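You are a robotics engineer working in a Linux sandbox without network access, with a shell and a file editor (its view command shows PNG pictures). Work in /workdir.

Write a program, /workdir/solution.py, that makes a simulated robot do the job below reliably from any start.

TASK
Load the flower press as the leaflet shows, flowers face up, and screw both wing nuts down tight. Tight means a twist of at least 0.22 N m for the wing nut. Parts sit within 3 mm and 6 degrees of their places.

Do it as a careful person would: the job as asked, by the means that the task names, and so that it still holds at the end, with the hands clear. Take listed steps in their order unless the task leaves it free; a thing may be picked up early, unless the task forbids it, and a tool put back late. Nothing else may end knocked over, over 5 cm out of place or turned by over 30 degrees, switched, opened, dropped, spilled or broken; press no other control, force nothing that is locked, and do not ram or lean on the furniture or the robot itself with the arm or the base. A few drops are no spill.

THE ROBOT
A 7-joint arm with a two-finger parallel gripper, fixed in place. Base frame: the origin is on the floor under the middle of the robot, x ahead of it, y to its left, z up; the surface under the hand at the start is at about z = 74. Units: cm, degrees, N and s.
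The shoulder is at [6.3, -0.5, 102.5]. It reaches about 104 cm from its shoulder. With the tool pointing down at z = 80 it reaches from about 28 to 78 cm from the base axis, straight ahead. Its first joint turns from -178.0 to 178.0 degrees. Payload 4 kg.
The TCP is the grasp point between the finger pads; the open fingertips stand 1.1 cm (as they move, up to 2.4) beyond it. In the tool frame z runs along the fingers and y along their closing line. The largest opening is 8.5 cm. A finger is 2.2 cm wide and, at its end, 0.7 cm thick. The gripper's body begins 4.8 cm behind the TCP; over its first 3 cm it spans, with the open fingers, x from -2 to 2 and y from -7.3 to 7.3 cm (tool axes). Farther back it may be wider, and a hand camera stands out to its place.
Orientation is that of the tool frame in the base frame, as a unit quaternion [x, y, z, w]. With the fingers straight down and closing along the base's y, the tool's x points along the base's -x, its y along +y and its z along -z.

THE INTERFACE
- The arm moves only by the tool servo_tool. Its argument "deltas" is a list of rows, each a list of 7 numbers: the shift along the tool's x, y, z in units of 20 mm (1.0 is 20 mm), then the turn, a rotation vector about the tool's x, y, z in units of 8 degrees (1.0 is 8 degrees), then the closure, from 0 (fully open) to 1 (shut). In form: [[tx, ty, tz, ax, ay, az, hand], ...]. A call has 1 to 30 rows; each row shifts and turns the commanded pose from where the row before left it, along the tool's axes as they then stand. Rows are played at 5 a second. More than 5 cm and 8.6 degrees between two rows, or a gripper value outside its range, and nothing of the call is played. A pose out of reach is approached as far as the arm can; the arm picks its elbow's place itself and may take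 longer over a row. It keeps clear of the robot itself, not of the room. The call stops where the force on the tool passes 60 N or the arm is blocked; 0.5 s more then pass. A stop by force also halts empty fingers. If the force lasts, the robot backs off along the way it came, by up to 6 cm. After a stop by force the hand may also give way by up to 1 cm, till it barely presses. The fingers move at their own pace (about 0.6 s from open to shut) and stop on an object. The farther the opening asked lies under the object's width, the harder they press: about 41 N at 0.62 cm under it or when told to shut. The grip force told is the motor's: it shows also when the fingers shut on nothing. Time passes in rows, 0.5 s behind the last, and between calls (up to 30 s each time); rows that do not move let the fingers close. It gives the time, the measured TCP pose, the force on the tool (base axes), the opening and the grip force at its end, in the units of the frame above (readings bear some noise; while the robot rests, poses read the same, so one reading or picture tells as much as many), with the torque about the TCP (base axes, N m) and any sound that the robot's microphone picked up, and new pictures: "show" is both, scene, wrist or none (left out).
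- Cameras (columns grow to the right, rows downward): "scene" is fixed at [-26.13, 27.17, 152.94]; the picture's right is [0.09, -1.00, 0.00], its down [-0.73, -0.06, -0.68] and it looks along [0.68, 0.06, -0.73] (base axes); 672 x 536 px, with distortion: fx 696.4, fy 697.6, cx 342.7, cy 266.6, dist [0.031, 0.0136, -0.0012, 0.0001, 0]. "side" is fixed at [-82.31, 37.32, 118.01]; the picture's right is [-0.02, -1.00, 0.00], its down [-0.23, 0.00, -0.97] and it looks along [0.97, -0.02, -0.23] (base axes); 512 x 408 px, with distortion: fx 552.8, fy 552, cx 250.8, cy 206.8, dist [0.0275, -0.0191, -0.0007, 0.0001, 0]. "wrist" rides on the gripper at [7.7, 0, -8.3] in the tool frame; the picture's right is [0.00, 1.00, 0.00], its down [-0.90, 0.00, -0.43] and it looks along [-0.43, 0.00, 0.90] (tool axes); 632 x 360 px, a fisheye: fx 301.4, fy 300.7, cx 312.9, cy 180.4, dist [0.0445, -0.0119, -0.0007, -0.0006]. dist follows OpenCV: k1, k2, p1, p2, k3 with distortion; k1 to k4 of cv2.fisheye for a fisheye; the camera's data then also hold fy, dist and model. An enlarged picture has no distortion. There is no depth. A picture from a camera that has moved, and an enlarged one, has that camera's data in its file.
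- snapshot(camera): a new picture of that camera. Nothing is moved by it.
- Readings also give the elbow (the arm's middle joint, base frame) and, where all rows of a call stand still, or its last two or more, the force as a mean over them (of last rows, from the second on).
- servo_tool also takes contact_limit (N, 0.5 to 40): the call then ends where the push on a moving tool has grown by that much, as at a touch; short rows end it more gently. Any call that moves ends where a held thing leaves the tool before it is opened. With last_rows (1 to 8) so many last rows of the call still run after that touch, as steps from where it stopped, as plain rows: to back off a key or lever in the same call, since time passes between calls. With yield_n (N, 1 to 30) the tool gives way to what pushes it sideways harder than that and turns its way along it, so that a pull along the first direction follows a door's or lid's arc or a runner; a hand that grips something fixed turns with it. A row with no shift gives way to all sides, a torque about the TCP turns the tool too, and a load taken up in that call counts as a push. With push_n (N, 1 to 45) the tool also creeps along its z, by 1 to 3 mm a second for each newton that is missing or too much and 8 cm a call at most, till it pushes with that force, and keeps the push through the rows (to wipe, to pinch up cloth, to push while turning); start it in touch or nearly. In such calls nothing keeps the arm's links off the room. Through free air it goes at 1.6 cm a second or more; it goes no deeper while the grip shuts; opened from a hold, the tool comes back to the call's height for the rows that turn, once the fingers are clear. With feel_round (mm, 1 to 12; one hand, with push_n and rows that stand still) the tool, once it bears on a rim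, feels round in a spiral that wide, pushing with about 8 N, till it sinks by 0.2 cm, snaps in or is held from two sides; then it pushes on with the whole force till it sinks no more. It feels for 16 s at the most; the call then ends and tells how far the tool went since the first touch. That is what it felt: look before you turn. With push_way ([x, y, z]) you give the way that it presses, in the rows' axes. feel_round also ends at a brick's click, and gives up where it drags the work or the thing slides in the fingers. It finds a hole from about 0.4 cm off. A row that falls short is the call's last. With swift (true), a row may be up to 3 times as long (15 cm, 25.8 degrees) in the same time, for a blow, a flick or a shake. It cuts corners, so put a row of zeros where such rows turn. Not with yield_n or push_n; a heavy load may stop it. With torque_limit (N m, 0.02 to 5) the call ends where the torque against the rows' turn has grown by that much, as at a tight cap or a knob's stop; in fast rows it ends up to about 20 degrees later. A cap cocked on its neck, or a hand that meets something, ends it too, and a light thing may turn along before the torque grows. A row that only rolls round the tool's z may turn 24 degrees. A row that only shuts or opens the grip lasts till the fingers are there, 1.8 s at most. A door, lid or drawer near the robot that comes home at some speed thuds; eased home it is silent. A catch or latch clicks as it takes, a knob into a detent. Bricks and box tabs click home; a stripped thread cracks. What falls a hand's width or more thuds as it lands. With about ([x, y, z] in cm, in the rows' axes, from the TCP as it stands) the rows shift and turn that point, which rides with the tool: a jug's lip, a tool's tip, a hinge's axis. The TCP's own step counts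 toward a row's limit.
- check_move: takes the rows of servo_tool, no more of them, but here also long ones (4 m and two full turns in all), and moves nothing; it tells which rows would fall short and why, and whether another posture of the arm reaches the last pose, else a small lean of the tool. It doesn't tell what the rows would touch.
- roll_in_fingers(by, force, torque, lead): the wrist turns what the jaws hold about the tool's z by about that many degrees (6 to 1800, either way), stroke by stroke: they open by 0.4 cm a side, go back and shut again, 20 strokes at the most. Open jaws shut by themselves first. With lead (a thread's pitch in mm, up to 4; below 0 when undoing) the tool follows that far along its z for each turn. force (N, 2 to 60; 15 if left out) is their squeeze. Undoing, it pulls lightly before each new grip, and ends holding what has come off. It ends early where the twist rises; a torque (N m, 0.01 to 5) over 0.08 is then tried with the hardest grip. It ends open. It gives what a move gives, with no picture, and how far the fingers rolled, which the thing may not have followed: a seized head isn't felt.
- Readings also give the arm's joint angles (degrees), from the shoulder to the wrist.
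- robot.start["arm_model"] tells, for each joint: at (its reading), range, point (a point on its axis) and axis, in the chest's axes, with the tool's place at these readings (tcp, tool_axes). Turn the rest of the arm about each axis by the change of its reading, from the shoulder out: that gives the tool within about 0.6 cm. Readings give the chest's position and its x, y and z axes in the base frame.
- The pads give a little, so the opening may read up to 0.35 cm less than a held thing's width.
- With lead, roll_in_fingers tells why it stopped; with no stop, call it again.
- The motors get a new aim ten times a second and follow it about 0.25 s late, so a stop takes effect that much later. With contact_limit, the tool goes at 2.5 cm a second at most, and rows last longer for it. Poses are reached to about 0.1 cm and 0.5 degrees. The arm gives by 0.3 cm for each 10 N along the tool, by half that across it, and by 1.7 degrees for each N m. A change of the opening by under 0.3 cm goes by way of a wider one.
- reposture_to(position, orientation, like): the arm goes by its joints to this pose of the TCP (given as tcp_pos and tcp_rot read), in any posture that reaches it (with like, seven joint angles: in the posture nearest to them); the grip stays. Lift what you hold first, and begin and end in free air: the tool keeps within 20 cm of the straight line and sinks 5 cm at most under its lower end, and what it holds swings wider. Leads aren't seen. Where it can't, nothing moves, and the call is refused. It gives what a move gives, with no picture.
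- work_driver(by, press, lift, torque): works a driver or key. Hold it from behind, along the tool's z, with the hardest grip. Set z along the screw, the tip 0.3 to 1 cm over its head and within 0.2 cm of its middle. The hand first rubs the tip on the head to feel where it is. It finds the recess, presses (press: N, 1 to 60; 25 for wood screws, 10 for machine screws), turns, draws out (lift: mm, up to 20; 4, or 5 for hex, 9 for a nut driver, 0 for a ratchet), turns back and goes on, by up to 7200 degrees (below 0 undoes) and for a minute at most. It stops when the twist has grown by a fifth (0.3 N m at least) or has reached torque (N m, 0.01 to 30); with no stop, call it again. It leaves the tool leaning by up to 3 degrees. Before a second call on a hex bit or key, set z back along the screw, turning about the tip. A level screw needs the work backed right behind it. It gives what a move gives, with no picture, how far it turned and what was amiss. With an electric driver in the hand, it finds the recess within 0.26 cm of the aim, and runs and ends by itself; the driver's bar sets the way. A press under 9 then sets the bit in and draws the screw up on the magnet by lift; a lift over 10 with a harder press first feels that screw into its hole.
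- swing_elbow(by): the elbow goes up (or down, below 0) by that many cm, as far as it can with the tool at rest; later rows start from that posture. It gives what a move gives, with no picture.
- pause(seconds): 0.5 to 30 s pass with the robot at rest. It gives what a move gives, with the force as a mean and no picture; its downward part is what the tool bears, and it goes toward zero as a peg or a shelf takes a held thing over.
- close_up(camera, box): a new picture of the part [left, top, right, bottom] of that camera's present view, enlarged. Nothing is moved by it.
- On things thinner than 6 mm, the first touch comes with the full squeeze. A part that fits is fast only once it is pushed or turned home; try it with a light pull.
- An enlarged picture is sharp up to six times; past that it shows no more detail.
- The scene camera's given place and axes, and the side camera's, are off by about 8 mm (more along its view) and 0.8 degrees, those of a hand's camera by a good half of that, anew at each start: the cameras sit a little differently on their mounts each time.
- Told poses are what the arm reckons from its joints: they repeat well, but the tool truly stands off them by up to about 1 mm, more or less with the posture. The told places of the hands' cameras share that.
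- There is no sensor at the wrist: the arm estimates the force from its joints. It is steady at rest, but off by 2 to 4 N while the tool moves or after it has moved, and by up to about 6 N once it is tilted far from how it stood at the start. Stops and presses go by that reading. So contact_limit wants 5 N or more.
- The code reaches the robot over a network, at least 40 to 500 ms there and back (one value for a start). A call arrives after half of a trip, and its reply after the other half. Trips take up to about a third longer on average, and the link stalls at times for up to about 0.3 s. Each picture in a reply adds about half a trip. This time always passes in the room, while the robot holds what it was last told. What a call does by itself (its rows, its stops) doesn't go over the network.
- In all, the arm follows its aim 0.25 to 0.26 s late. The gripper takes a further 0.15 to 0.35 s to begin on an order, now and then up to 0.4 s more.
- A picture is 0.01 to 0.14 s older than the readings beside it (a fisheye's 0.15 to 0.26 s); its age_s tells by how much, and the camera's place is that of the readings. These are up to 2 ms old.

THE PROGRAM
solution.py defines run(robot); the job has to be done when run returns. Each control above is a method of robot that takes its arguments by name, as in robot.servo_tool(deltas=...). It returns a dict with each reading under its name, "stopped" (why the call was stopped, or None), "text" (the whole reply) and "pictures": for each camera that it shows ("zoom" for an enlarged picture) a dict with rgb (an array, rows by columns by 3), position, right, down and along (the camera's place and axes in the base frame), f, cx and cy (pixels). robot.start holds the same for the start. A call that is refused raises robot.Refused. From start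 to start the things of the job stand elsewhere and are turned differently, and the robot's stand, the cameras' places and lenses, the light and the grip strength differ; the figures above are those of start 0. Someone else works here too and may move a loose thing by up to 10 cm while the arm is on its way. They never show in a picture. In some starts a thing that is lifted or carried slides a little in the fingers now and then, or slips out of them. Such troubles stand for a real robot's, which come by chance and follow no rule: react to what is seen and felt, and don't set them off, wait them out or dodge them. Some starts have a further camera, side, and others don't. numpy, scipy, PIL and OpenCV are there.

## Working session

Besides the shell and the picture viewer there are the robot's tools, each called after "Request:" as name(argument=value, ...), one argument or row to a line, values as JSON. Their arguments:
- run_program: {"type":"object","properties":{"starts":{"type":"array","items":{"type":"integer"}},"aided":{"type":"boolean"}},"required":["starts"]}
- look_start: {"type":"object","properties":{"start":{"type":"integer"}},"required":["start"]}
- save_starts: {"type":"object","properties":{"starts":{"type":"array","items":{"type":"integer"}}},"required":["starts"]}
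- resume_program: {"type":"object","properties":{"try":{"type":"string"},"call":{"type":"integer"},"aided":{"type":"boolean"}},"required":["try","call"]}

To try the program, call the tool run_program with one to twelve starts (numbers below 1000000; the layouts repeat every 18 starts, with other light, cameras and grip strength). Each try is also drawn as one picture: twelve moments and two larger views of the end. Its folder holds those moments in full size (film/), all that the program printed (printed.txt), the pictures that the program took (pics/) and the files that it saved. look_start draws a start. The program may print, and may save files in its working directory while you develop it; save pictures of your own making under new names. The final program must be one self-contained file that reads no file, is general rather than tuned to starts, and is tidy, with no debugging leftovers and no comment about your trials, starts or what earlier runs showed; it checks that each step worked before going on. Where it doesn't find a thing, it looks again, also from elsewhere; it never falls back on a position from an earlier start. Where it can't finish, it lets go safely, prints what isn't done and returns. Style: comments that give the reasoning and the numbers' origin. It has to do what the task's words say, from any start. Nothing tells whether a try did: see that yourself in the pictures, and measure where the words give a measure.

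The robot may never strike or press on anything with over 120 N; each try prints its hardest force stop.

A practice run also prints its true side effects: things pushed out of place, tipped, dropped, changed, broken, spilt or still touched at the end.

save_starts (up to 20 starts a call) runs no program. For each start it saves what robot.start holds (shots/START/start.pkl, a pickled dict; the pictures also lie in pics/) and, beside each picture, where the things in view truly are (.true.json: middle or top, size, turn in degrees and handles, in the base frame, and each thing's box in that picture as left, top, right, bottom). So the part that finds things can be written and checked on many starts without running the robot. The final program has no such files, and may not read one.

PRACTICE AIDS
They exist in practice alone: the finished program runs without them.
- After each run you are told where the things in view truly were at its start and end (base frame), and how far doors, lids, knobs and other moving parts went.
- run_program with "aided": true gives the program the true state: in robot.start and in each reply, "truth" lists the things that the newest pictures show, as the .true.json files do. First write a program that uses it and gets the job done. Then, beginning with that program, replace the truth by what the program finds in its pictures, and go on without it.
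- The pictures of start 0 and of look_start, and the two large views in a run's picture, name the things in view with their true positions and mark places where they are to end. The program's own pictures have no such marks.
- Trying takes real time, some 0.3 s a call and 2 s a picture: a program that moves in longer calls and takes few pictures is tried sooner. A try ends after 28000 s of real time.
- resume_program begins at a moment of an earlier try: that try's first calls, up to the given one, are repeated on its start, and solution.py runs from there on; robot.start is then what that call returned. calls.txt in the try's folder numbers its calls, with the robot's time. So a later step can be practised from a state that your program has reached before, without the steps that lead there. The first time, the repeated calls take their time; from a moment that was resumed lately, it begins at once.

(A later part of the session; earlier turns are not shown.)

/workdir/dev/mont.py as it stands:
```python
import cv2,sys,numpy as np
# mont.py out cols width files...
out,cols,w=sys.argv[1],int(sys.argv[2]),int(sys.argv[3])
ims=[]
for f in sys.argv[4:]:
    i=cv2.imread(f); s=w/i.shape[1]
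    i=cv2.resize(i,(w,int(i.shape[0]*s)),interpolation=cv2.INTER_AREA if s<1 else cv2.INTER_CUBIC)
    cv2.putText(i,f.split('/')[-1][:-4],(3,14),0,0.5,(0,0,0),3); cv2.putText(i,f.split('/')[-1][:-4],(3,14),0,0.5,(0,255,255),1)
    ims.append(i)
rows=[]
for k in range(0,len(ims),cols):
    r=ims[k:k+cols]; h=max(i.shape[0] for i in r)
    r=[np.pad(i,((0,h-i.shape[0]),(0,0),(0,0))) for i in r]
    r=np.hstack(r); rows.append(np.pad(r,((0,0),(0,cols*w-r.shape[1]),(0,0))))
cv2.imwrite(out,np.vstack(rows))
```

```bash
cd /workdir; grep -v '^   #' runs/007_start4/trace.txt | cut -c1-190 | head -150
```

```text
>> find_board cpu 1
>> calibrate 0 cpu 2
MOUNT [4, 3, 4, 2, 6, 3, 4, 4, 3] [ 7.94  0.31 -8.3 ] [ 0.502 -0.006  0.323] 0.2042578643265074
FIT 1 calibrate other share 1.00 at [-0.019 -7.075 23.295] yaw 90.16 tilt 179.74 moved [ 0.001 -0.001  0.297] [ 0.  0. -0.]
>> note_plates cpu 25
FIT 2 note_plates felt pad share 0.97 at [-22.563 -11.414   0.821] yaw 0.10 tilt 0.55 moved [ 0.001 -0.026  0.002] [ 0.6  0.9 -0.1]
FIT 3 note_plates felt pad share 0.98 at [-22.584   4.6     0.768] yaw 0.10 tilt 0.88 moved [-0.016  0.012 -0.075] [0.1 0.1 0. ]
FIT 4 note_plates felt pad share 0.98 at [-22.568  -3.426   0.831] yaw 0.08 tilt 0.22 moved [-0.022 -0.014 -0.058] [-0.5 -0.   0.1]
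FIT 5 note_plates felt pad share 0.91 at [-22.565 -19.424   0.761] yaw 0.04 tilt 0.19 moved [-0.061 -0.039 -0.116] [ 0.5 -0.1  0.2]
FIT 6 note_plates yellow card share 0.97 at [ 22.45  -11.377   0.792] yaw 0.03 tilt 1.26 moved [ 0.159 -0.17  -0.194] [-0.4 -0.4  0.1]
FIT 7 note_plates blue card share 0.97 at [ 22.473 -19.394   0.766] yaw 0.13 tilt 0.18 moved [-0.037  0.107  0.017] [ 0.8 -0.2  0.2]
FIT 8 note_plates pink card share 0.96 at [22.432 -3.373  0.817] yaw 0.05 tilt 0.15 moved [ 0.301 -0.239 -0.277] [-0.2 -0.4  0. ]
FIT 9 note_plates lid share 0.73 at [23.079  4.871  0.41 ] yaw -0.14 tilt 11.19 moved [-0.159  0.167  0.122] [9.7 0.3 0. ]
>> find_studs 0 cpu 46
FIT 10 find_studs other share 0.78 at [-0.068  0.006  0.04 ] yaw 0.05 tilt 0.00 moved [-0.001  0.01   0.04 ] [0.  0.  0.1]
>> inspect buffer 0 cpu 48
FIT 11 inspect buffer share 0.93 at [3.063 5.683 0.117] yaw 29.18 tilt 0.48 moved [0.016 0.001 0.002] [-0.5 -2.  -0. ]
FIT 12 inspect buffer share 0.34 at [2.881 5.538 0.248] yaw 45.43 tilt 38.09 moved [-0.012  0.024 -0.029] [3.5 3.9 0.1]
FIT 13 inspect buffer share 0.96 at [3.062 5.686 0.118] yaw -115.87 tilt 0.23 moved [-0.088 -0.103 -0.096] [ 10.4 -16.9  -0. ]
FIT 14 inspect buffer share 0.29 at [3.1   5.378 0.218] yaw 99.81 tilt 48.13 moved [ 0.047 -0.028 -0.124] [-5.6 -5.3 -0. ]
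FIT 15 inspect buffer share 0.35 at [3.182 5.439 0.352] yaw 108.88 tilt 49.60 moved [0.068 0.016 0.031] [-7.  -4.6 -0. ]
FIT 16 inspect buffer share 0.93 at [3.063 5.683 0.117] yaw 29.18 tilt 0.48 moved [0.016 0.001 0.002] [-0.5 -2.  -0. ]
>> inspect buffer 0 cpu 49
FIT 17 inspect buffer share 0.34 at [6.963 8.437 0.381] yaw 45.31 tilt 35.29 moved [ 0.025  0.038 -0.055] [ 3.4 -0.9  0.1]
FIT 18 inspect buffer share 0.29 at [7.202 8.261 0.515] yaw 87.59 tilt 57.49 moved [ 0.071 -0.041  0.044] [-5.3  3.3  0.2]
FIT 19 inspect buffer share 0.36 at [7.268 8.388 0.233] yaw 134.94 tilt 17.89 moved [-0.035 -0.002 -0.185] [  1.3 -14.1  -0.1]
FIT 20 inspect buffer share 0.56 at [7.153 8.506 0.253] yaw 41.22 tilt 5.20 moved [ 0.041 -0.044 -0.012] [-4.4 -6.5 -0.2]
FIT 21 inspect buffer share 0.29 at [7.262 8.306 0.592] yaw 108.94 tilt 54.33 moved [0.071 0.003 0.095] [-6.7  0.2  0.1]
FIT 22 inspect buffer share 0.56 at [7.153 8.506 0.253] yaw 41.22 tilt 5.20 moved [ 0.041 -0.044 -0.012] [-4.4 -6.5 -0.2]
>> inspect washer 0 cpu 53
FIT 23 inspect washer share 0.99 at [-2.84  -9.553  0.935] yaw 45.18 tilt 0.31 moved [ 0.006 -0.001 -0.05 ] [0.2 0.2 0. ]
>> inspect washer 0 cpu 54
FIT 24 inspect washer share 0.63 at [ 2.794 -9.58   0.94 ] yaw 45.21 tilt 0.18 moved [-0.038  0.007 -0.047] [0.2 0.  0. ]
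>> inspect wing nut 0 cpu 55
FIT 25 inspect wing nut share 0.88 at [-11.568  -4.716  -0.14 ] yaw -6.03 tilt 0.52 moved [ 0.028 -0.014 -0.135] [ 2.1 -1.5  0.2]
FIT 26 inspect wing nut share 0.88 at [-11.567  -4.716  -0.138] yaw -6.03 tilt 0.51 moved [-0.014  0.023 -0.103] [ 1.1  3.5 -0.1]
FIT 27 inspect wing nut share 0.41 at [-11.258  -4.776   1.363] yaw -6.05 tilt 157.10 moved [-0.068 -0.005 -0.065] [2.8 2.9 2.1]
FIT 28 inspect wing nut share 0.38 at [-11.05   -4.787   1.186] yaw -5.66 tilt 135.42 moved [-0.078  0.021 -0.13 ] [-0.2 -2.6  0.5]
FIT 29 inspect wing nut share 0.88 at [-11.567  -4.716  -0.138] yaw -6.02 tilt 0.49 moved [ 0.017 -0.014 -0.079] [ 0.6 -0.3 -0.5]
FIT 30 inspect wing nut share 0.88 at [-11.567  -4.715  -0.137] yaw 173.96 tilt 0.51 moved [ 0.04  -0.062 -0.101] [-0.   3.5  0.8]
>> inspect wing nut 0 cpu 56
FIT 31 inspect wing nut share 0.91 at [ -8.624 -20.78    0.006] yaw 134.28 tilt 0.53 moved [0.109 0.022 0.142] [-3.  -5.6 -1. ]
FIT 32 inspect wing nut share 0.91 at [ -8.624 -20.78    0.007] yaw 134.27 tilt 0.52 moved [ 0.108 -0.128  0.119] [-3.2  4.1  1.1]
FIT 33 inspect wing nut share 0.91 at [ -8.624 -20.78    0.007] yaw 134.28 tilt 0.54 moved [ 0.095 -0.117  0.074] [-3.5  4.4  0.9]
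FIT 34 inspect wing nut share 0.91 at [ -8.624 -20.78    0.006] yaw -45.72 tilt 0.53 moved [ 0.06  -0.212  0.065] [  0.6 -10.2   1.7]
FIT 35 inspect wing nut share 0.26 at [ -8.447 -20.32    1.939] yaw -41.31 tilt 149.86 moved [ 0.066 -0.034  0.284] [ 2.5 -0.5 -3.6]
FIT 36 inspect wing nut share 0.91 at [ -8.624 -20.78    0.007] yaw 134.28 tilt 0.54 moved [ 0.095 -0.117  0.074] [-3.5  4.4  0.9]
>> fit_next cpu 58
>> take cpu 58
GRASP felt pad w 5.00 open 6.10 tool [-22.581  -1.845   2.545] yaw 0.06 tilt 179.78 roll 110 in hand [0.    0.    1.695] yaw 0.00 tilt 180.00 next 0.0
FIT 37 take felt pad share 0.95 at [-22.614  -1.895   0.847] yaw 0.12 tilt 0.22 moved [-0.053 -0.012 -0.003] [-0.   0.   0.1]
>> thread_on 0 cpu 59
FIT 38 look_in_hand felt pad share 0.83 at [-0.052  0.07   8.847] yaw 0.08 tilt 1.00 moved [-0.036  0.024 -0.03 ] [ 0.9  0.4 -0.1]
FIT 39 look_in_hand felt pad share 0.88 at [-0.059  0.005  5.729] yaw 0.02 tilt 0.12 moved [ 0.035  0.011 -0.023] [-0.2 -0.1  0.1]
>> check_seated felt pad 0 cpu 59
FIT 40 check_seated other share 0.91 at [-0.107 -0.034  0.04 ] yaw 0.16 tilt 0.00 moved [-0.056 -0.     0.   ] [0.  0.  0.1]
FIT 41 check_seated felt pad share 0.91 at [-0.116 -0.064  1.433] yaw 0.29 tilt 0.07 moved [-0.027 -0.015 -0.107] [0.  0.1 0.1]
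>> fit_next cpu 59
>> take cpu 59
GRASP yellow card w 5.00 open 6.10 tool [22.426 -9.781  2.507] yaw 0.00 tilt 178.74 roll 60 in hand [0.    0.    1.695] yaw -0.00 tilt 180.00 next 0.0
FIT 42 take yellow card share 0.94 at [22.412 -9.768  0.817] yaw 0.07 tilt 1.26 moved [0.024 0.047 0.004] [ 0.  -0.   0.1]
>> thread_on 0 cpu 60
FIT 43 look_in_hand yellow card share 0.94 at [-0.055 -0.026  8.899] yaw 0.43 tilt 2.01 moved [ 0.022 -0.031  0.013] [ 2.   0.4 -0.1]
FIT 44 look_in_hand yellow card share 0.90 at [-0.109 -0.082  5.683] yaw 0.21 tilt 0.37 moved [ 0.017  0.    -0.015] [0.1 0.  0. ]
>> check_seated yellow card 0 cpu 61
FIT 45 check_seated other share 0.81 at [-0.062 -0.054  0.04 ] yaw 0.17 tilt 0.00 moved [ 0.018 -0.046  0.   ] [0. 0. 0.]
FIT 46 check_seated yellow card share 0.89 at [-0.064 -0.101  1.789] yaw 0.23 tilt 0.08 moved [-0.035 -0.031 -0.15 ] [-0.  -0.1  0.1]
>> fit_next cpu 61
>> take cpu 61
GRASP felt pad w 5.00 open 6.10 tool [-22.594   6.15    2.483] yaw 0.08 tilt 179.12 roll 108 in hand [0.    0.    1.695] yaw 0.00 tilt 180.00 next 0.0
FIT 47 take felt pad share 0.94 at [-22.595   6.089   0.803] yaw 0.04 tilt 0.88 moved [-0.06  -0.063  0.015] [ 0.  0. -0.]
>> thread_on 0 cpu 62
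FIT 48 look_in_hand felt pad share 0.90 at [-0.072 -0.04   8.736] yaw 0.29 tilt 1.33 moved [ 0.017 -0.007 -0.207] [-1.3  0.6  0.1]
FIT 49 look_in_hand felt pad share 0.90 at [-0.064  0.014  5.771] yaw 0.31 tilt 0.53 moved [ 0.021  0.022 -0.004] [-0.  -0.6  0. ]
>> check_seated felt pad 0 cpu 62
FIT 50 check_seated other share 0.91 at [-0.006 -0.033  0.04 ] yaw 0.13 tilt 0.00 moved [ 0.054 -0.025  0.   ] [ 0.  0. -0.]
FIT 51 check_seated felt pad share 0.77 at [-0.023 -0.015  2.281] yaw 0.06 tilt 0.21 moved [0.001 0.025 0.041] [ 0.  -0.2 -0.1]
>> fit_next cpu 62
>> take cpu 62
GRASP blue card w 5.00 open 6.10 tool [ 22.444 -17.836   2.481] yaw 0.10 tilt 179.82 roll 54 in hand [0.    0.    1.695] yaw 0.00 tilt 180.00 next 0.0
FIT 52 take blue card share 0.96 at [ 22.465 -17.828   0.802] yaw 0.05 tilt 0.18 moved [ 0.016 -0.006  0.016] [-0.   0.  -0.1]
>> thread_on 0 cpu 63
FIT 53 look_in_hand blue card share 0.94 at [-0.087 -0.107  8.86 ] yaw 0.67 tilt 0.43 moved [ 0.022 -0.029  0.028] [0.4 0.4 0.2]
FIT 54 look_in_hand blue card share 0.94 at [0.071 0.043 5.782] yaw 0.16 tilt 0.11 moved [ 0.035 -0.009 -0.019] [-0.1 -0.  -0. ]
>> check_seated blue card 0 cpu 64
FIT 55 check_seated other share 0.78 at [-0.028 -0.014  0.04 ] yaw -0.06 tilt 0.00 moved [-0.002  0.028  0.   ] [ 0.   0.  -0.2]
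FIT 56 check_seated blue card share 0.93 at [-0.035 -0.079  2.462] yaw 0.05 tilt 0.19 moved [-0.051 -0.041 -0.178] [-0.  -0.2  0.1]
>> fit_next cpu 64
>> take cpu 64
GRASP felt pad w 5.00 open 6.10 tool [-22.58   -9.822   2.535] yaw 0.08 tilt 179.45 roll 114 in hand [-0.     0.     1.695] yaw 0.00 tilt 180.00 next 0.0
FIT 57 take felt pad share 0.96 at [-22.589  -9.901   0.821] yaw 0.06 tilt 0.55 moved [-0.048 -0.042 -0.02 ] [ 0. -0. -0.]
>> thread_on 0 cpu 65
FIT 58 look_in_hand felt pad share 0.90 at [ 0.05  -0.161  8.972] yaw -0.62 tilt 0.52 moved [ 0.008 -0.01   0.051] [-0.7  0.4 -0.2]
FIT 59 look_in_hand felt pad share 0.88 at [0.025 0.069 5.737] yaw -0.09 tilt 0.25 moved [ 0.017 -0.007 -0.031] [-0.3  0.   0.1]
>> check_seated felt pad 0 cpu 66
FIT 60 check_seated other share 0.89 at [-0.001 -0.04   0.04 ] yaw 0.07 tilt 0.00 moved [ 0.    -0.037  0.   ] [0.  0.  0.1]
FIT 61 check_seated felt pad share 0.92 at [-0.018 -0.094  2.812] yaw 0.00 tilt 0.14 moved [-0.049 -0.026 -0.127] [ 0.1 -0.1 -0.1]
>> fit_next cpu 66
>> take cpu 66
GRASP pink card w 5.00 open 6.10 tool [22.415 -1.819  2.532] yaw 0.03 tilt 179.85 roll 64 in hand [0.    0.    1.695] yaw 0.00 tilt 180.00 next 0.0
FIT 62 take pink card share 0.92 at [22.384 -1.743  0.853] yaw 0.07 tilt 0.15 moved [0.029 0.072 0.016] [-0.  0.  0.]
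>> thread_on 0 cpu 67
FIT 63 look_in_hand pink card share 0.95 at [ 0.042 -0.112  8.96 ] yaw 0.39 tilt 0.86 moved [ 0.013 -0.041 -0.053] [ 0.8  0.3 -0. ]
FIT 64 look_in_hand pink card share 0.96 at [-0.006  0.064  5.691] yaw -0.06 tilt 0.18 moved [ 0.024  0.02  -0.02 ] [-0.2  0.   0. ]
>> check_seated pink card 0 cpu 67
FIT 65 check_seated other share 0.83 at [-0.01  -0.029  0.04 ] yaw -0.06 tilt 0.00 moved [0.002 0.014 0.   ] [ 0.   0.  -0.1]
FIT 66 check_seated pink card share 0.91 at [ 0.009 -0.096  3.154] yaw -0.11 tilt 0.11 moved [-0.034 -0.061 -0.185] [ 0.1  0.1 -0. ]
>> fit_next cpu 68
>> take cpu 68
GRASP felt pad w 5.00 open 6.10 tool [-22.588 -17.853   2.475] yaw 0.02 tilt 179.81 roll 118 in hand [ 0.    -0.     1.695] yaw 0.00 tilt 180.00 next 0.0
FIT 67 take felt pad share 0.94 at [-22.59  -17.864   0.799] yaw 0.03 tilt 0.19 moved [-0.012 -0.011  0.019] [-0.  0.  0.]
>> thread_on 0 cpu 69
FIT 68 look_in_hand felt pad share 0.88 at [-0.031  0.008  8.92 ] yaw 0.10 tilt 1.03 moved [0.038 0.044 0.05 ] [1.  0.3 0.1]
FIT 69 look_in_hand felt pad share 0.88 at [-0.021  0.024  5.663] yaw 0.01 tilt 0.21 moved [ 0.001  0.03  -0.009] [-0.3  0.1  0.1]
>> check_seated felt pad 0 cpu 69
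FIT 70 check_seated other share 0.87 at [-0.01  -0.026  0.04 ] yaw -0.01 tilt 0.00 moved [0.003 0.002 0.   ] [0. 0. 0.]
FIT 71 check_seated felt pad share 0.82 at [ 0.001 -0.031  3.596] yaw -0.08 tilt 0.11 moved [ 0.004 -0.011 -0.043] [ 0.  -0.1 -0.1]
>> fit_next cpu 69
>> take cpu 69
GRASP lid w 5.00 open 6.10 tool [23.06   6.145  2.403] yaw -0.10 tilt 172.82 roll 67 in hand [ 0.004 -0.035  1.994] yaw 0.00 tilt 175.97 next 0.0
FIT 72 take lid share 0.25 at [23.074  6.349  0.413] yaw -0.13 tilt 11.19 moved [-0.05  -0.063 -0.016] [-0. -0.  0.]
!! take: the lid is no longer where it was
!! fit_next: the lid is no longer where it was
PRINT Trying again: the lid is no longer where it was.
>> recover 0 cpu 71
>> survey 0 cpu 71
>> note_plates cpu 72
FIT 73 note_plates lid share 0.95 at [22.427  6.228  0.82 ] yaw 0.15 tilt 1.21 moved [ 0.021 -0.04   0.02 ] [-2.2  1.8  0.6]
>> fit_next cpu 86
>> take cpu 86
GRASP lid w 5.00 open 6.10 tool [22.43   6.193  2.514] yaw -179.85 tilt 178.79 roll -113 in hand [-0.     0.     1.695] yaw 180.00 tilt 180.00 next 0.0
FIT 74 take lid share 0.95 at [22.372  6.223  0.832] yaw 0.01 tilt 1.21 moved [-0.042  0.035  0.012] [ 0.  -0.  -0.1]
>> thread_on 0 cpu 86
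FIT 75 look_in_hand lid share 0.90 at [0.002 0.03  9.025] yaw -0.05 tilt 0.97 moved [ 0.026  0.021 -0.036] [-0.8 -0.1 -0.1]
FIT 76 look_in_hand lid share 0.84 at [0.056 0.054 5.68 ] yaw -0.05 tilt 0.09 moved [ 0.043  0.023 -0.064] [-0.1  0.   0.1]
>> check_seated lid 0 cpu 87
FIT 77 check_seated other share 0.75 at [0.012 0.017 0.04 ] yaw 0.36 tilt 0.00 moved [0.046 0.015 0.   ] [0.  0.  0.4]
FIT 78 check_seated lid share 0.86 at [0.043 0.054 3.876] yaw 0.35 tilt 0.21 moved [ 0.047  0.004 -0.163] [-0.  -0.2 -0. ]
>> fit_next cpu 87
>> take cpu 87
GRASP buffer w 1.91 open 3.01 tool [3.057 5.695 2.627] yaw 90.00 tilt 179.77 roll -6 in hand [ 0.    -0.     2.509] yaw 90.00 tilt 180.00 next 0.0
FIT 79 take buffer share 0.82 at [3.016 5.706 0.109] yaw 0.00 tilt 0.23 moved [-0.017  0.046 -0.009] [ 0. -0. -0.]
>> thread_on -5.9 cpu 88
FIT 80 look_in_hand buffer share 0.97 at [-5.854 -0.099  8.669] yaw 0.36 tilt 1.09 moved [-0.011 -0.115 -0.27 ] [-0.8  0.   0. ]
FIT 81 thread_on other share 0.78 at [-5.891  0.048  0.04 ] yaw 0.36 tilt 0.00 moved [0.046 0.051 0.   ] [ 0.  0. -0.]
FIT 82 look_in_hand buffer share 0.91 at [-5.819  0.026  5.753] yaw 0.30 tilt 0.15 moved [ 0.059  0.013 -0.016] [0.  0.1 0. ]
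>> check_seated buffer -5.9 cpu 89
FIT 83 check_seated buffer share 0.86 at [-5.861  0.058  4.814] yaw 0.36 tilt 0.22 moved [ 0.028 -0.015 -0.225] [-0.2  0.1  0. ]
>> fit_next cpu 89
>> take cpu 89
```

View /workdir/runs/007_start4/film.png

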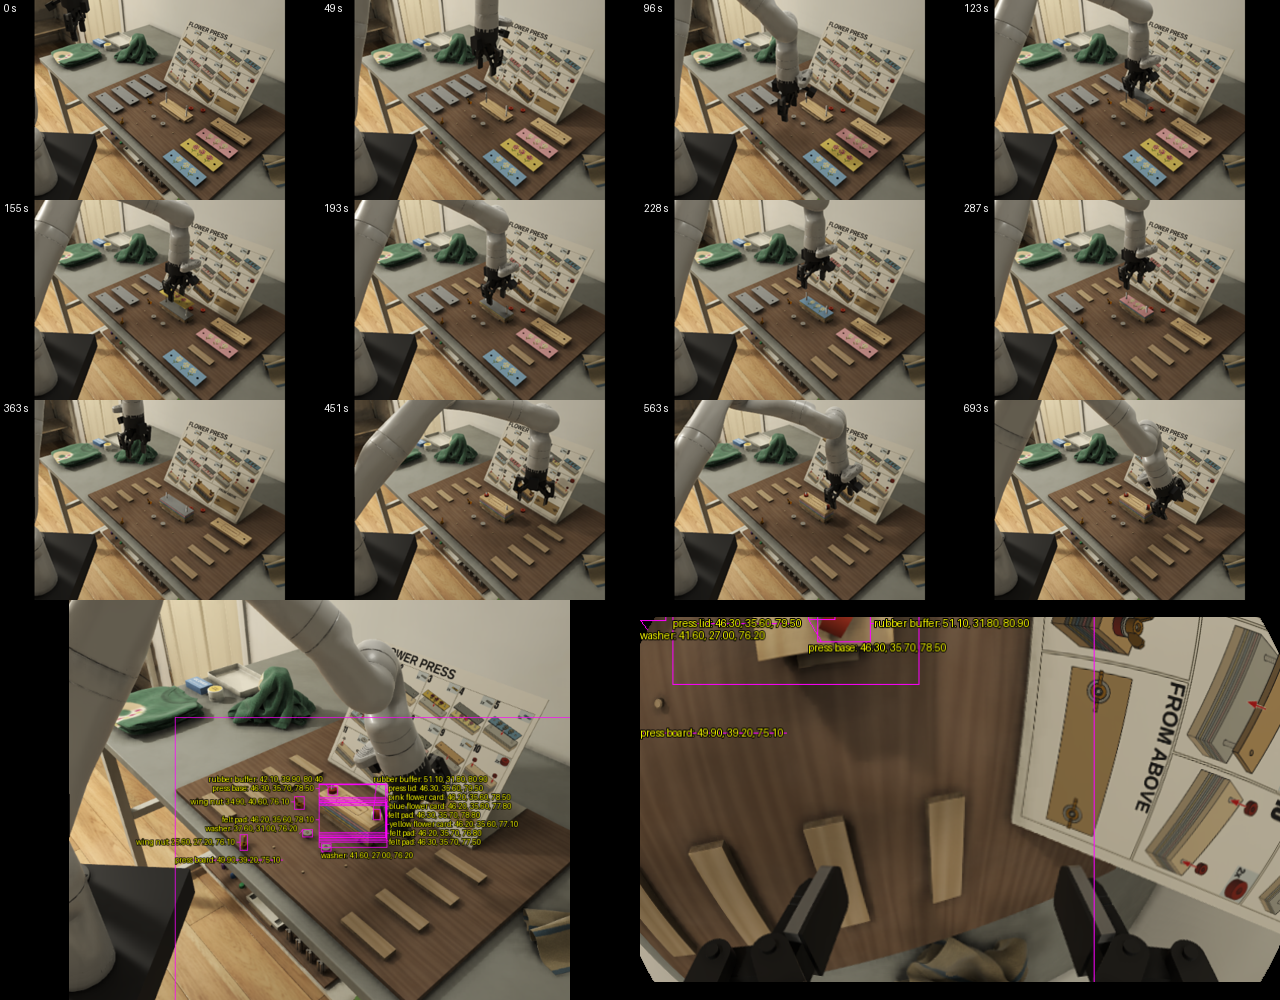

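```bash
cd /workdir; awk '/FIT 83/{f=1} f' runs/007_start4/trace.txt | grep -v 'wide_views\|look r=30' | cut -c1-230 | awk '/survey/{n++} n<2' | grep -v '^   #.* follow' | head -60;  awk '/FIT 83/{f=1} f' runs/007_start4/trace.txt | grep -A14 'GRASP' | tail -15| cut -c1-230; ls runs/007_start4/fits | sed -n '83,110p' | tr '\n' ' '
```

```text
FIT 83 check_seated buffer share 0.86 at [-5.861  0.058  4.814] yaw 0.36 tilt 0.22 moved [ 0.028 -0.015 -0.225] [-0.2  0.1  0. ]
>> fit_next cpu 89
>> take cpu 89
GRASP buffer w 1.91 open 3.01 tool [7.346 8.37  2.794] yaw 129.97 tilt 172.87 roll -49 in hand [-0.083  0.     2.55 ] yaw -75.31 tilt 167.97 next 0.0
   #265 t415.0 grip n=1  p[40.94, 38.41, 88.88] F[0.1, 1.2, -0.9] T[-0.24, 0.0, 0.07] gap 3.0 0.0 j[40, 86, -28, 64, 20]  ['mean force: [0.18, 1.32, -0.89]']
   #267 look r=2.0353864013014658
FIT 84 take buffer share 0.38 at [7.067 8.535 0.246] yaw -154.81 tilt 5.20 moved [-0.039  0.082 -0.007] [0. 0. 0.]
!! take: the buffer is no longer where it was
!! fit_next: the buffer is no longer where it was
PRINT Trying again: the buffer is no longer where it was.
>> recover 0 cpu 90
   #268 t419.0 grip n=1  p[57.7, 36.06, 81.02] F[0.5, 1.6, 1.2] T[-0.35, 0.08, 0.07] gap 4.22 0.0 j[23, 67, -29, 61, 70]  ['mean force: [0.67, 1.51, 0.95]']
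>> survey 0 cpu 90
   #270 t422.0 grip n=1  p[57.65, 35.97, 84.05] F[0.5, 0.7, -0.2] T[-0.05, 0.06, -0.05] gap 8.51 0.0 j[23, 66, -27, 64, 69]  ['mean force: [0.46, 0.78, -0.17]']
>> inspect buffer 0 cpu 92
   #286 look r=3.5
   #288 look r=3.5
FIT 85 inspect buffer share 0.77 at [ 7.22   8.475 -0.056] yaw 37.19 tilt 1.26 moved [-0.018 -0.005 -0.014] [-2.5  1.2 -0. ]
FIT 86 inspect buffer share 0.78 at [ 7.22   8.475 -0.057] yaw -53.69 tilt 1.23 moved [-0.009  0.022 -0.013] [-1.3  1.6  0. ]
FIT 87 inspect buffer share 0.34 at [7.222 8.224 0.049] yaw 75.25 tilt 41.21 moved [ 0.015 -0.058 -0.042] [-6.5  4.8  0.3]
FIT 88 inspect buffer share 0.31 at [7.471 8.405 0.104] yaw 154.63 tilt 40.84 moved [-0.011 -0.009 -0.016] [ 3.3  1.2 -0. ]
FIT 89 inspect buffer share 0.30 at [7.228 8.215 0.092] yaw 100.70 tilt 45.42 moved [-0.01   0.056 -0.018] [ 5.9 -5.5 -0.1]
FIT 90 inspect buffer share 0.77 at [ 7.22   8.475 -0.056] yaw 37.19 tilt 1.26 moved [-0.018 -0.005 -0.014] [-2.5  1.2 -0. ]
>> fit_next cpu 93
>> take cpu 93
GRASP buffer w 1.91 open 3.01 tool [7.095 8.253 2.486] yaw 59.99 tilt 173.00 roll 21 in hand [-0.057  0.     2.555] yaw 60.26 tilt 171.77 next 0.0
   #289 t453.7 grip n=1  p[59.95, 32.47, 84.36] F[0.3, -0.2, 0.5] T[0.0, 0.01, 0.06] gap 3.04 0.1 j[36, 60, -31, 72, 61]  ['mean force: [0.08, -0.08, 0.52]']
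   #291 look r=2.0353864013014658
FIT 91 take buffer share 0.84 at [ 7.102  8.448 -0.054] yaw -0.01 tilt 1.23 moved [-0.102  0.064  0.003] [ 0. -0. -0.]
   #293 t460.1 settle n=1  p[57.25, 36.56, 77.69] F[-0.1, 1.0, 0.8] T[-0.23, 0.02, 0.11] gap 3.04 0.0 j[47, 73, -46, 57, 8]  
   #294 t460.9 settle n=1  p[57.27, 36.43, 77.7] F[0.4, 2.3, 0.7] T[-0.38, 0.17, 0.04] gap 3.04 0.0 j[47, 74, -46, 57, 8]  
   #295 t461.7 settle n=1  p[57.27, 36.44, 77.7] F[0.3, 2.2, 0.6] T[-0.35, 0.14, 0.03] gap 3.04 0.0 j[47, 74, -46, 57, 8]  
   #296 t462.5 settle n=1  p[57.17, 36.49, 77.72] F[0.4, 0.7, 2.1] T[-0.23, -0.09, 0.04] gap 3.04 0.6 j[46, 74, -46, 57, 8]  
   #297 t463.3 settle n=1  p[57.16, 36.5, 77.71] F[-0.3, 0.8, 2.9] T[-0.27, -0.08, 0.02] gap 3.04 0.3 j[47, 74, -46, 57, 8]  
   #298 t464.1 settle n=1  p[57.19, 36.48, 77.7] F[-2.1, 1.2, 3.7] T[-0.15, -0.1, 0.05] gap 3.04 0.7 j[47, 73, -46, 57, 7]  
   #299 t465.3 grip n=1  p[57.29, 36.51, 77.76] F[-1.1, 1.4, 4.8] T[-0.11, 0.0, 0.07] gap 1.86 4.7 j[47, 73, -46, 58, 7]  ['mean force: [-1.63, 1.14, 4.55]']
>> thread_on 5.9 cpu 94
   #302 look r=3.2
FIT 92 look_in_hand buffer share 0.97 at [5.995 0.052 9.056] yaw 0.38 tilt 1.57 moved [-0.014 -0.054  0.115] [ 0.3 -1.4 -0. ]
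FIT 93 thread_on other share 0.54 at [5.992 0.09  0.04 ] yaw 0.36 tilt 0.00 moved [ 0.035 -0.082  0.   ] [ 0.  0. -0.]
   #305 look r=3.2
FIT 94 look_in_hand buffer share 0.59 at [ 6.02  -0.033  6.272] yaw 2.37 tilt 22.43 moved [-0.062 -0.166  0.334] [-22.6   1.9   2.4]
FIT 95 look_in_hand buffer share 0.58 at [ 6.024 -0.062  6.295] yaw -0.30 tilt 25.39 moved [ 0.097 -0.011  0.329] [-3.4  1.4 -0.1]
   #308 look r=3.2
FIT 96 look_in_hand buffer share 0.68 at [5.92  0.184 9.045] yaw 0.18 tilt 4.96 moved [0.014 0.047 0.095] [ 3.   3.9 -0.5]
FIT 97 thread_on other share 0.07 at [5.987 0.067 0.04 ] yaw 0.36 tilt 0.00 moved [-0.02  -0.013  0.   ] [ 0.  0. -0.]
   #310 t480.1 settle n=1  p[50.06, 31.13, 84.15] F[0.6, 0.3, 0.3] T[-0.17, 0.0, 0.21] gap 1.79 2.5 j[38, 115, -71, 17, 42]  
   #314 look r=3.2
FIT 98 look_in_hand buffer share 0.43 at [6.041 0.356 9.043] yaw 1.91 tilt 25.86 moved [0.232 0.127 0.074] [25.8 -1.9  1.8]
FIT 99 look_in_hand buffer share 0.34 at [5.73  0.067 6.597] yaw 0.54 tilt 13.31 moved [-0.179  0.149 -1.088] [ 3.3 -0.1 -0.1]
!! thread_on: the buffer does not show in the hand
!! fit_next: the buffer does not show in the hand
PRINT Trying again: the buffer does not show in the hand.
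>> recover 1 cpu 96
   #315 t486.8 grip n=1  p[50.03, 31.17, 86.04] F[0.6, 0.9, 0.9] T[-0.18, 0.18, 0.06] gap 2.93 0.1 j[42, 114, -65, 21, 37]  ['mean force: [0.51, 0.79, 0.93]']
GRASP buffer w 1.91 open 3.01 tool [7.095 8.253 2.486] yaw 59.99 tilt 173.00 roll 21 in hand [-0.057  0.     2.555] yaw 60.26 tilt 171.77 next 0.0
   #289 t453.7 grip n=1  p[59.95, 32.47, 84.36] F[0.3, -0.2, 0.5] T[0.0, 0.01, 0.06] gap 3.04 0.1 j[36, 60, -31, 72, 61]  ['mean force: [0.08, -0.08, 0.52]']
   #290 t456.7 follow n=11  p[56.9, 36.3, 80.61] F[-0.6, 0.9, 1.1] T[-0.27, -0.11, 0.05] gap 3.04 0.0 j[48, 74, -45, 60, 7]  
   #291 look r=2.0353864013014658
FIT 91 take buffer share 0.84 at [ 7.102  8.448 -0.054] yaw -0.01 tilt 1.23 moved [-0.102  0.064  0.003] [ 0. -0. -0.]
   #292 t459.3 follow n=9 {'contact_limit': 7} p[57.28, 36.44, 77.76] F[-0.6, 0.8, 1.2] T[-0.17, 0.04, 0.13] gap 3.04 0.0 j[47, 74, -46, 57, 8]  
   #293 t460.1 settle n=1  p[57.25, 36.56, 77.69] F[-0.1, 1.0, 0.8] T[-0.23, 0.02, 0.11] gap 3.04 0.0 j[47, 73, -46, 57, 8]  
   #294 t460.9 settle n=1  p[57.27, 36.43, 77.7] F[0.4, 2.3, 0.7] T[-0.38, 0.17, 0.04] gap 3.04 0.0 j[47, 74, -46, 57, 8]  
   #295 t461.7 settle n=1  p[57.27, 36.44, 77.7] F[0.3, 2.2, 0.6] T[-0.35, 0.14, 0.03] gap 3.04 0.0 j[47, 74, -46, 57, 8]  
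   #296 t462.5 settle n=1  p[57.17, 36.49, 77.72] F[0.4, 0.7, 2.1] T[-0.23, -0.09, 0.04] gap 3.04 0.6 j[46, 74, -46, 57, 8]  
   #297 t463.3 settle n=1  p[57.16, 36.5, 77.71] F[-0.3, 0.8, 2.9] T[-0.27, -0.08, 0.02] gap 3.04 0.3 j[47, 74, -46, 57, 8]  
   #298 t464.1 settle n=1  p[57.19, 36.48, 77.7] F[-2.1, 1.2, 3.7] T[-0.15, -0.1, 0.05] gap 3.04 0.7 j[47, 73, -46, 57, 7]  
   #299 t465.3 grip n=1  p[57.29, 36.51, 77.76] F[-1.1, 1.4, 4.8] T[-0.11, 0.0, 0.07] gap 1.86 4.7 j[47, 73, -46, 58, 7]  ['mean force: [-1.63, 1.14, 4.55]']
   #300 t467.1 follow n=6  p[57.28, 36.49, 80.54] F[0.0, 0.6, 1.1] T[-0.21, 0.13, -0.13] gap 1.86 4.3 j[48, 72, -44, 60, 6]  
>> thread_on 5.9 cpu 94
083_264_check_seated.jpg 084_267_take.jpg 085_288_inspect.jpg 086_288_inspect.jpg 087_288_inspect.jpg 088_288_inspect.jpg 089_288_inspect.jpg 090_288_inspect.jpg 091_291_take.jpg 092_302_look_in_hand.jpg 093_302_thread_on.jpg 094_305_look_in_hand.jpg 095_305_look_in_hand.jpg 096_308_look_in_hand.jpg 097_308_thread_on.jpg 098_314_look_in_hand.jpg 099_314_look_in_hand.jpg 100_360_inspect.jpg 101_360_inspect.jpg 102_360_inspect.jpg 103_360_inspect.jpg 104_360_inspect.jpg 105_360_inspect.jpg 
```

```bash
cd /workdir; f=runs/007_start4/fits; python3 dev/mont.py tmp/m.png 4 440 $f/009* $f/020* $f/024* $f/080* $f/081* $f/083* $f/092* $f/093* $f/094* $f/096* $f/097* $f/098*; awk '/FIT 92/{f=1} f' runs/007_start4/trace.txt | grep '^   #3[01]' | head -14 | cut -c1-200; grep -B8 'FIT 17 ' runs/007_start4/trace.txt | grep '#' | cut -c1-200
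```

```text
   #303 t471.4 follow n=5  p[50.6, 31.37, 84.68] F[-0.9, 1.2, 0.8] T[-0.24, -0.12, 0.05] gap 1.86 4.5 j[50, 92, -43, 54, 14]  
   #304 t473.4 follow n=7 {'contact_limit': 7} p[50.57, 31.43, 83.59] F[0.9, 0.6, 3.4] T[-0.13, 0.18, 0.16] gap 1.82 3.8 j[49, 92, -44, 53, 14]  
   #305 look r=3.2
   #306 t475.3 follow n=5  p[50.56, 31.36, 85.93] F[0.4, 0.1, 0.3] T[-0.12, 0.13, -0.01] gap 1.79 2.6 j[51, 91, -42, 56, 12]  
   #307 t477.7 follow n=7  p[50.05, 31.1, 86.09] F[-0.3, 2.0, 1.0] T[-0.31, 0.05, -0.01] gap 1.79 2.8 j[34, 117, -77, 19, 49]  
   #308 look r=3.2
   #309 t479.3 follow n=3  p[49.99, 31.13, 84.18] F[1.2, -0.1, 0.9] T[-0.11, 0.14, 0.2] gap 1.79 2.7 j[38, 115, -71, 18, 42]  
   #310 t480.1 settle n=1  p[50.06, 31.13, 84.15] F[0.6, 0.3, 0.3] T[-0.17, 0.0, 0.21] gap 1.79 2.5 j[38, 115, -71, 17, 42]  
   #311 t481.9 follow n=6 {'contact_limit': 7} p[49.98, 31.14, 83.22] F[1.5, 1.1, 1.6] T[-0.33, 0.36, 0.17] gap 1.75 1.7 j[34, 116, -75, 16, 46] stopped in row 6: the held thing left the tool; the com
   #312 t483.5 follow n=5  p[50.01, 31.13, 85.75] F[0.3, 1.0, 1.3] T[-0.33, 0.16, -0.01] gap 1.75 1.4 j[41, 115, -66, 20, 38]  
   #313 t485.2 follow n=4  p[50.03, 31.16, 86.03] F[0.5, 0.8, 1.1] T[-0.21, 0.17, 0.05] gap 1.75 1.5 j[42, 114, -65, 21, 37]  
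   #314 look r=3.2
   #315 t486.8 grip n=1  p[50.03, 31.17, 86.04] F[0.6, 0.9, 0.9] T[-0.18, 0.18, 0.06] gap 2.93 0.1 j[42, 114, -65, 21, 37]  ['mean force: [0.51, 0.79, 0.93]']
   #316 t488.4 follow n=5  p[49.98, 31.17, 89.0] F[0.9, 0.7, -0.8] T[-0.14, 0.09, 0.06] gap 2.93 0.1 j[48, 113, -58, 25, 29]  
   #27 t82.1 follow n=2  p[52.68, 36.69, 84.23] F[1.5, -0.6, -1.5] T[0.1, 0.19, 0.03] gap 8.51 0.0 j[26, 70, -22, 64, 21]  
   #28 look r=3.5
   #29 t83.8 follow n=3  p[57.6, 31.64, 84.34] F[0.9, 0.5, 0.0] T[0.01, 0.06, 0.02] gap 8.51 0.1 j[26, 67, -22, 66, 28]  
   #30 look r=3.5
```

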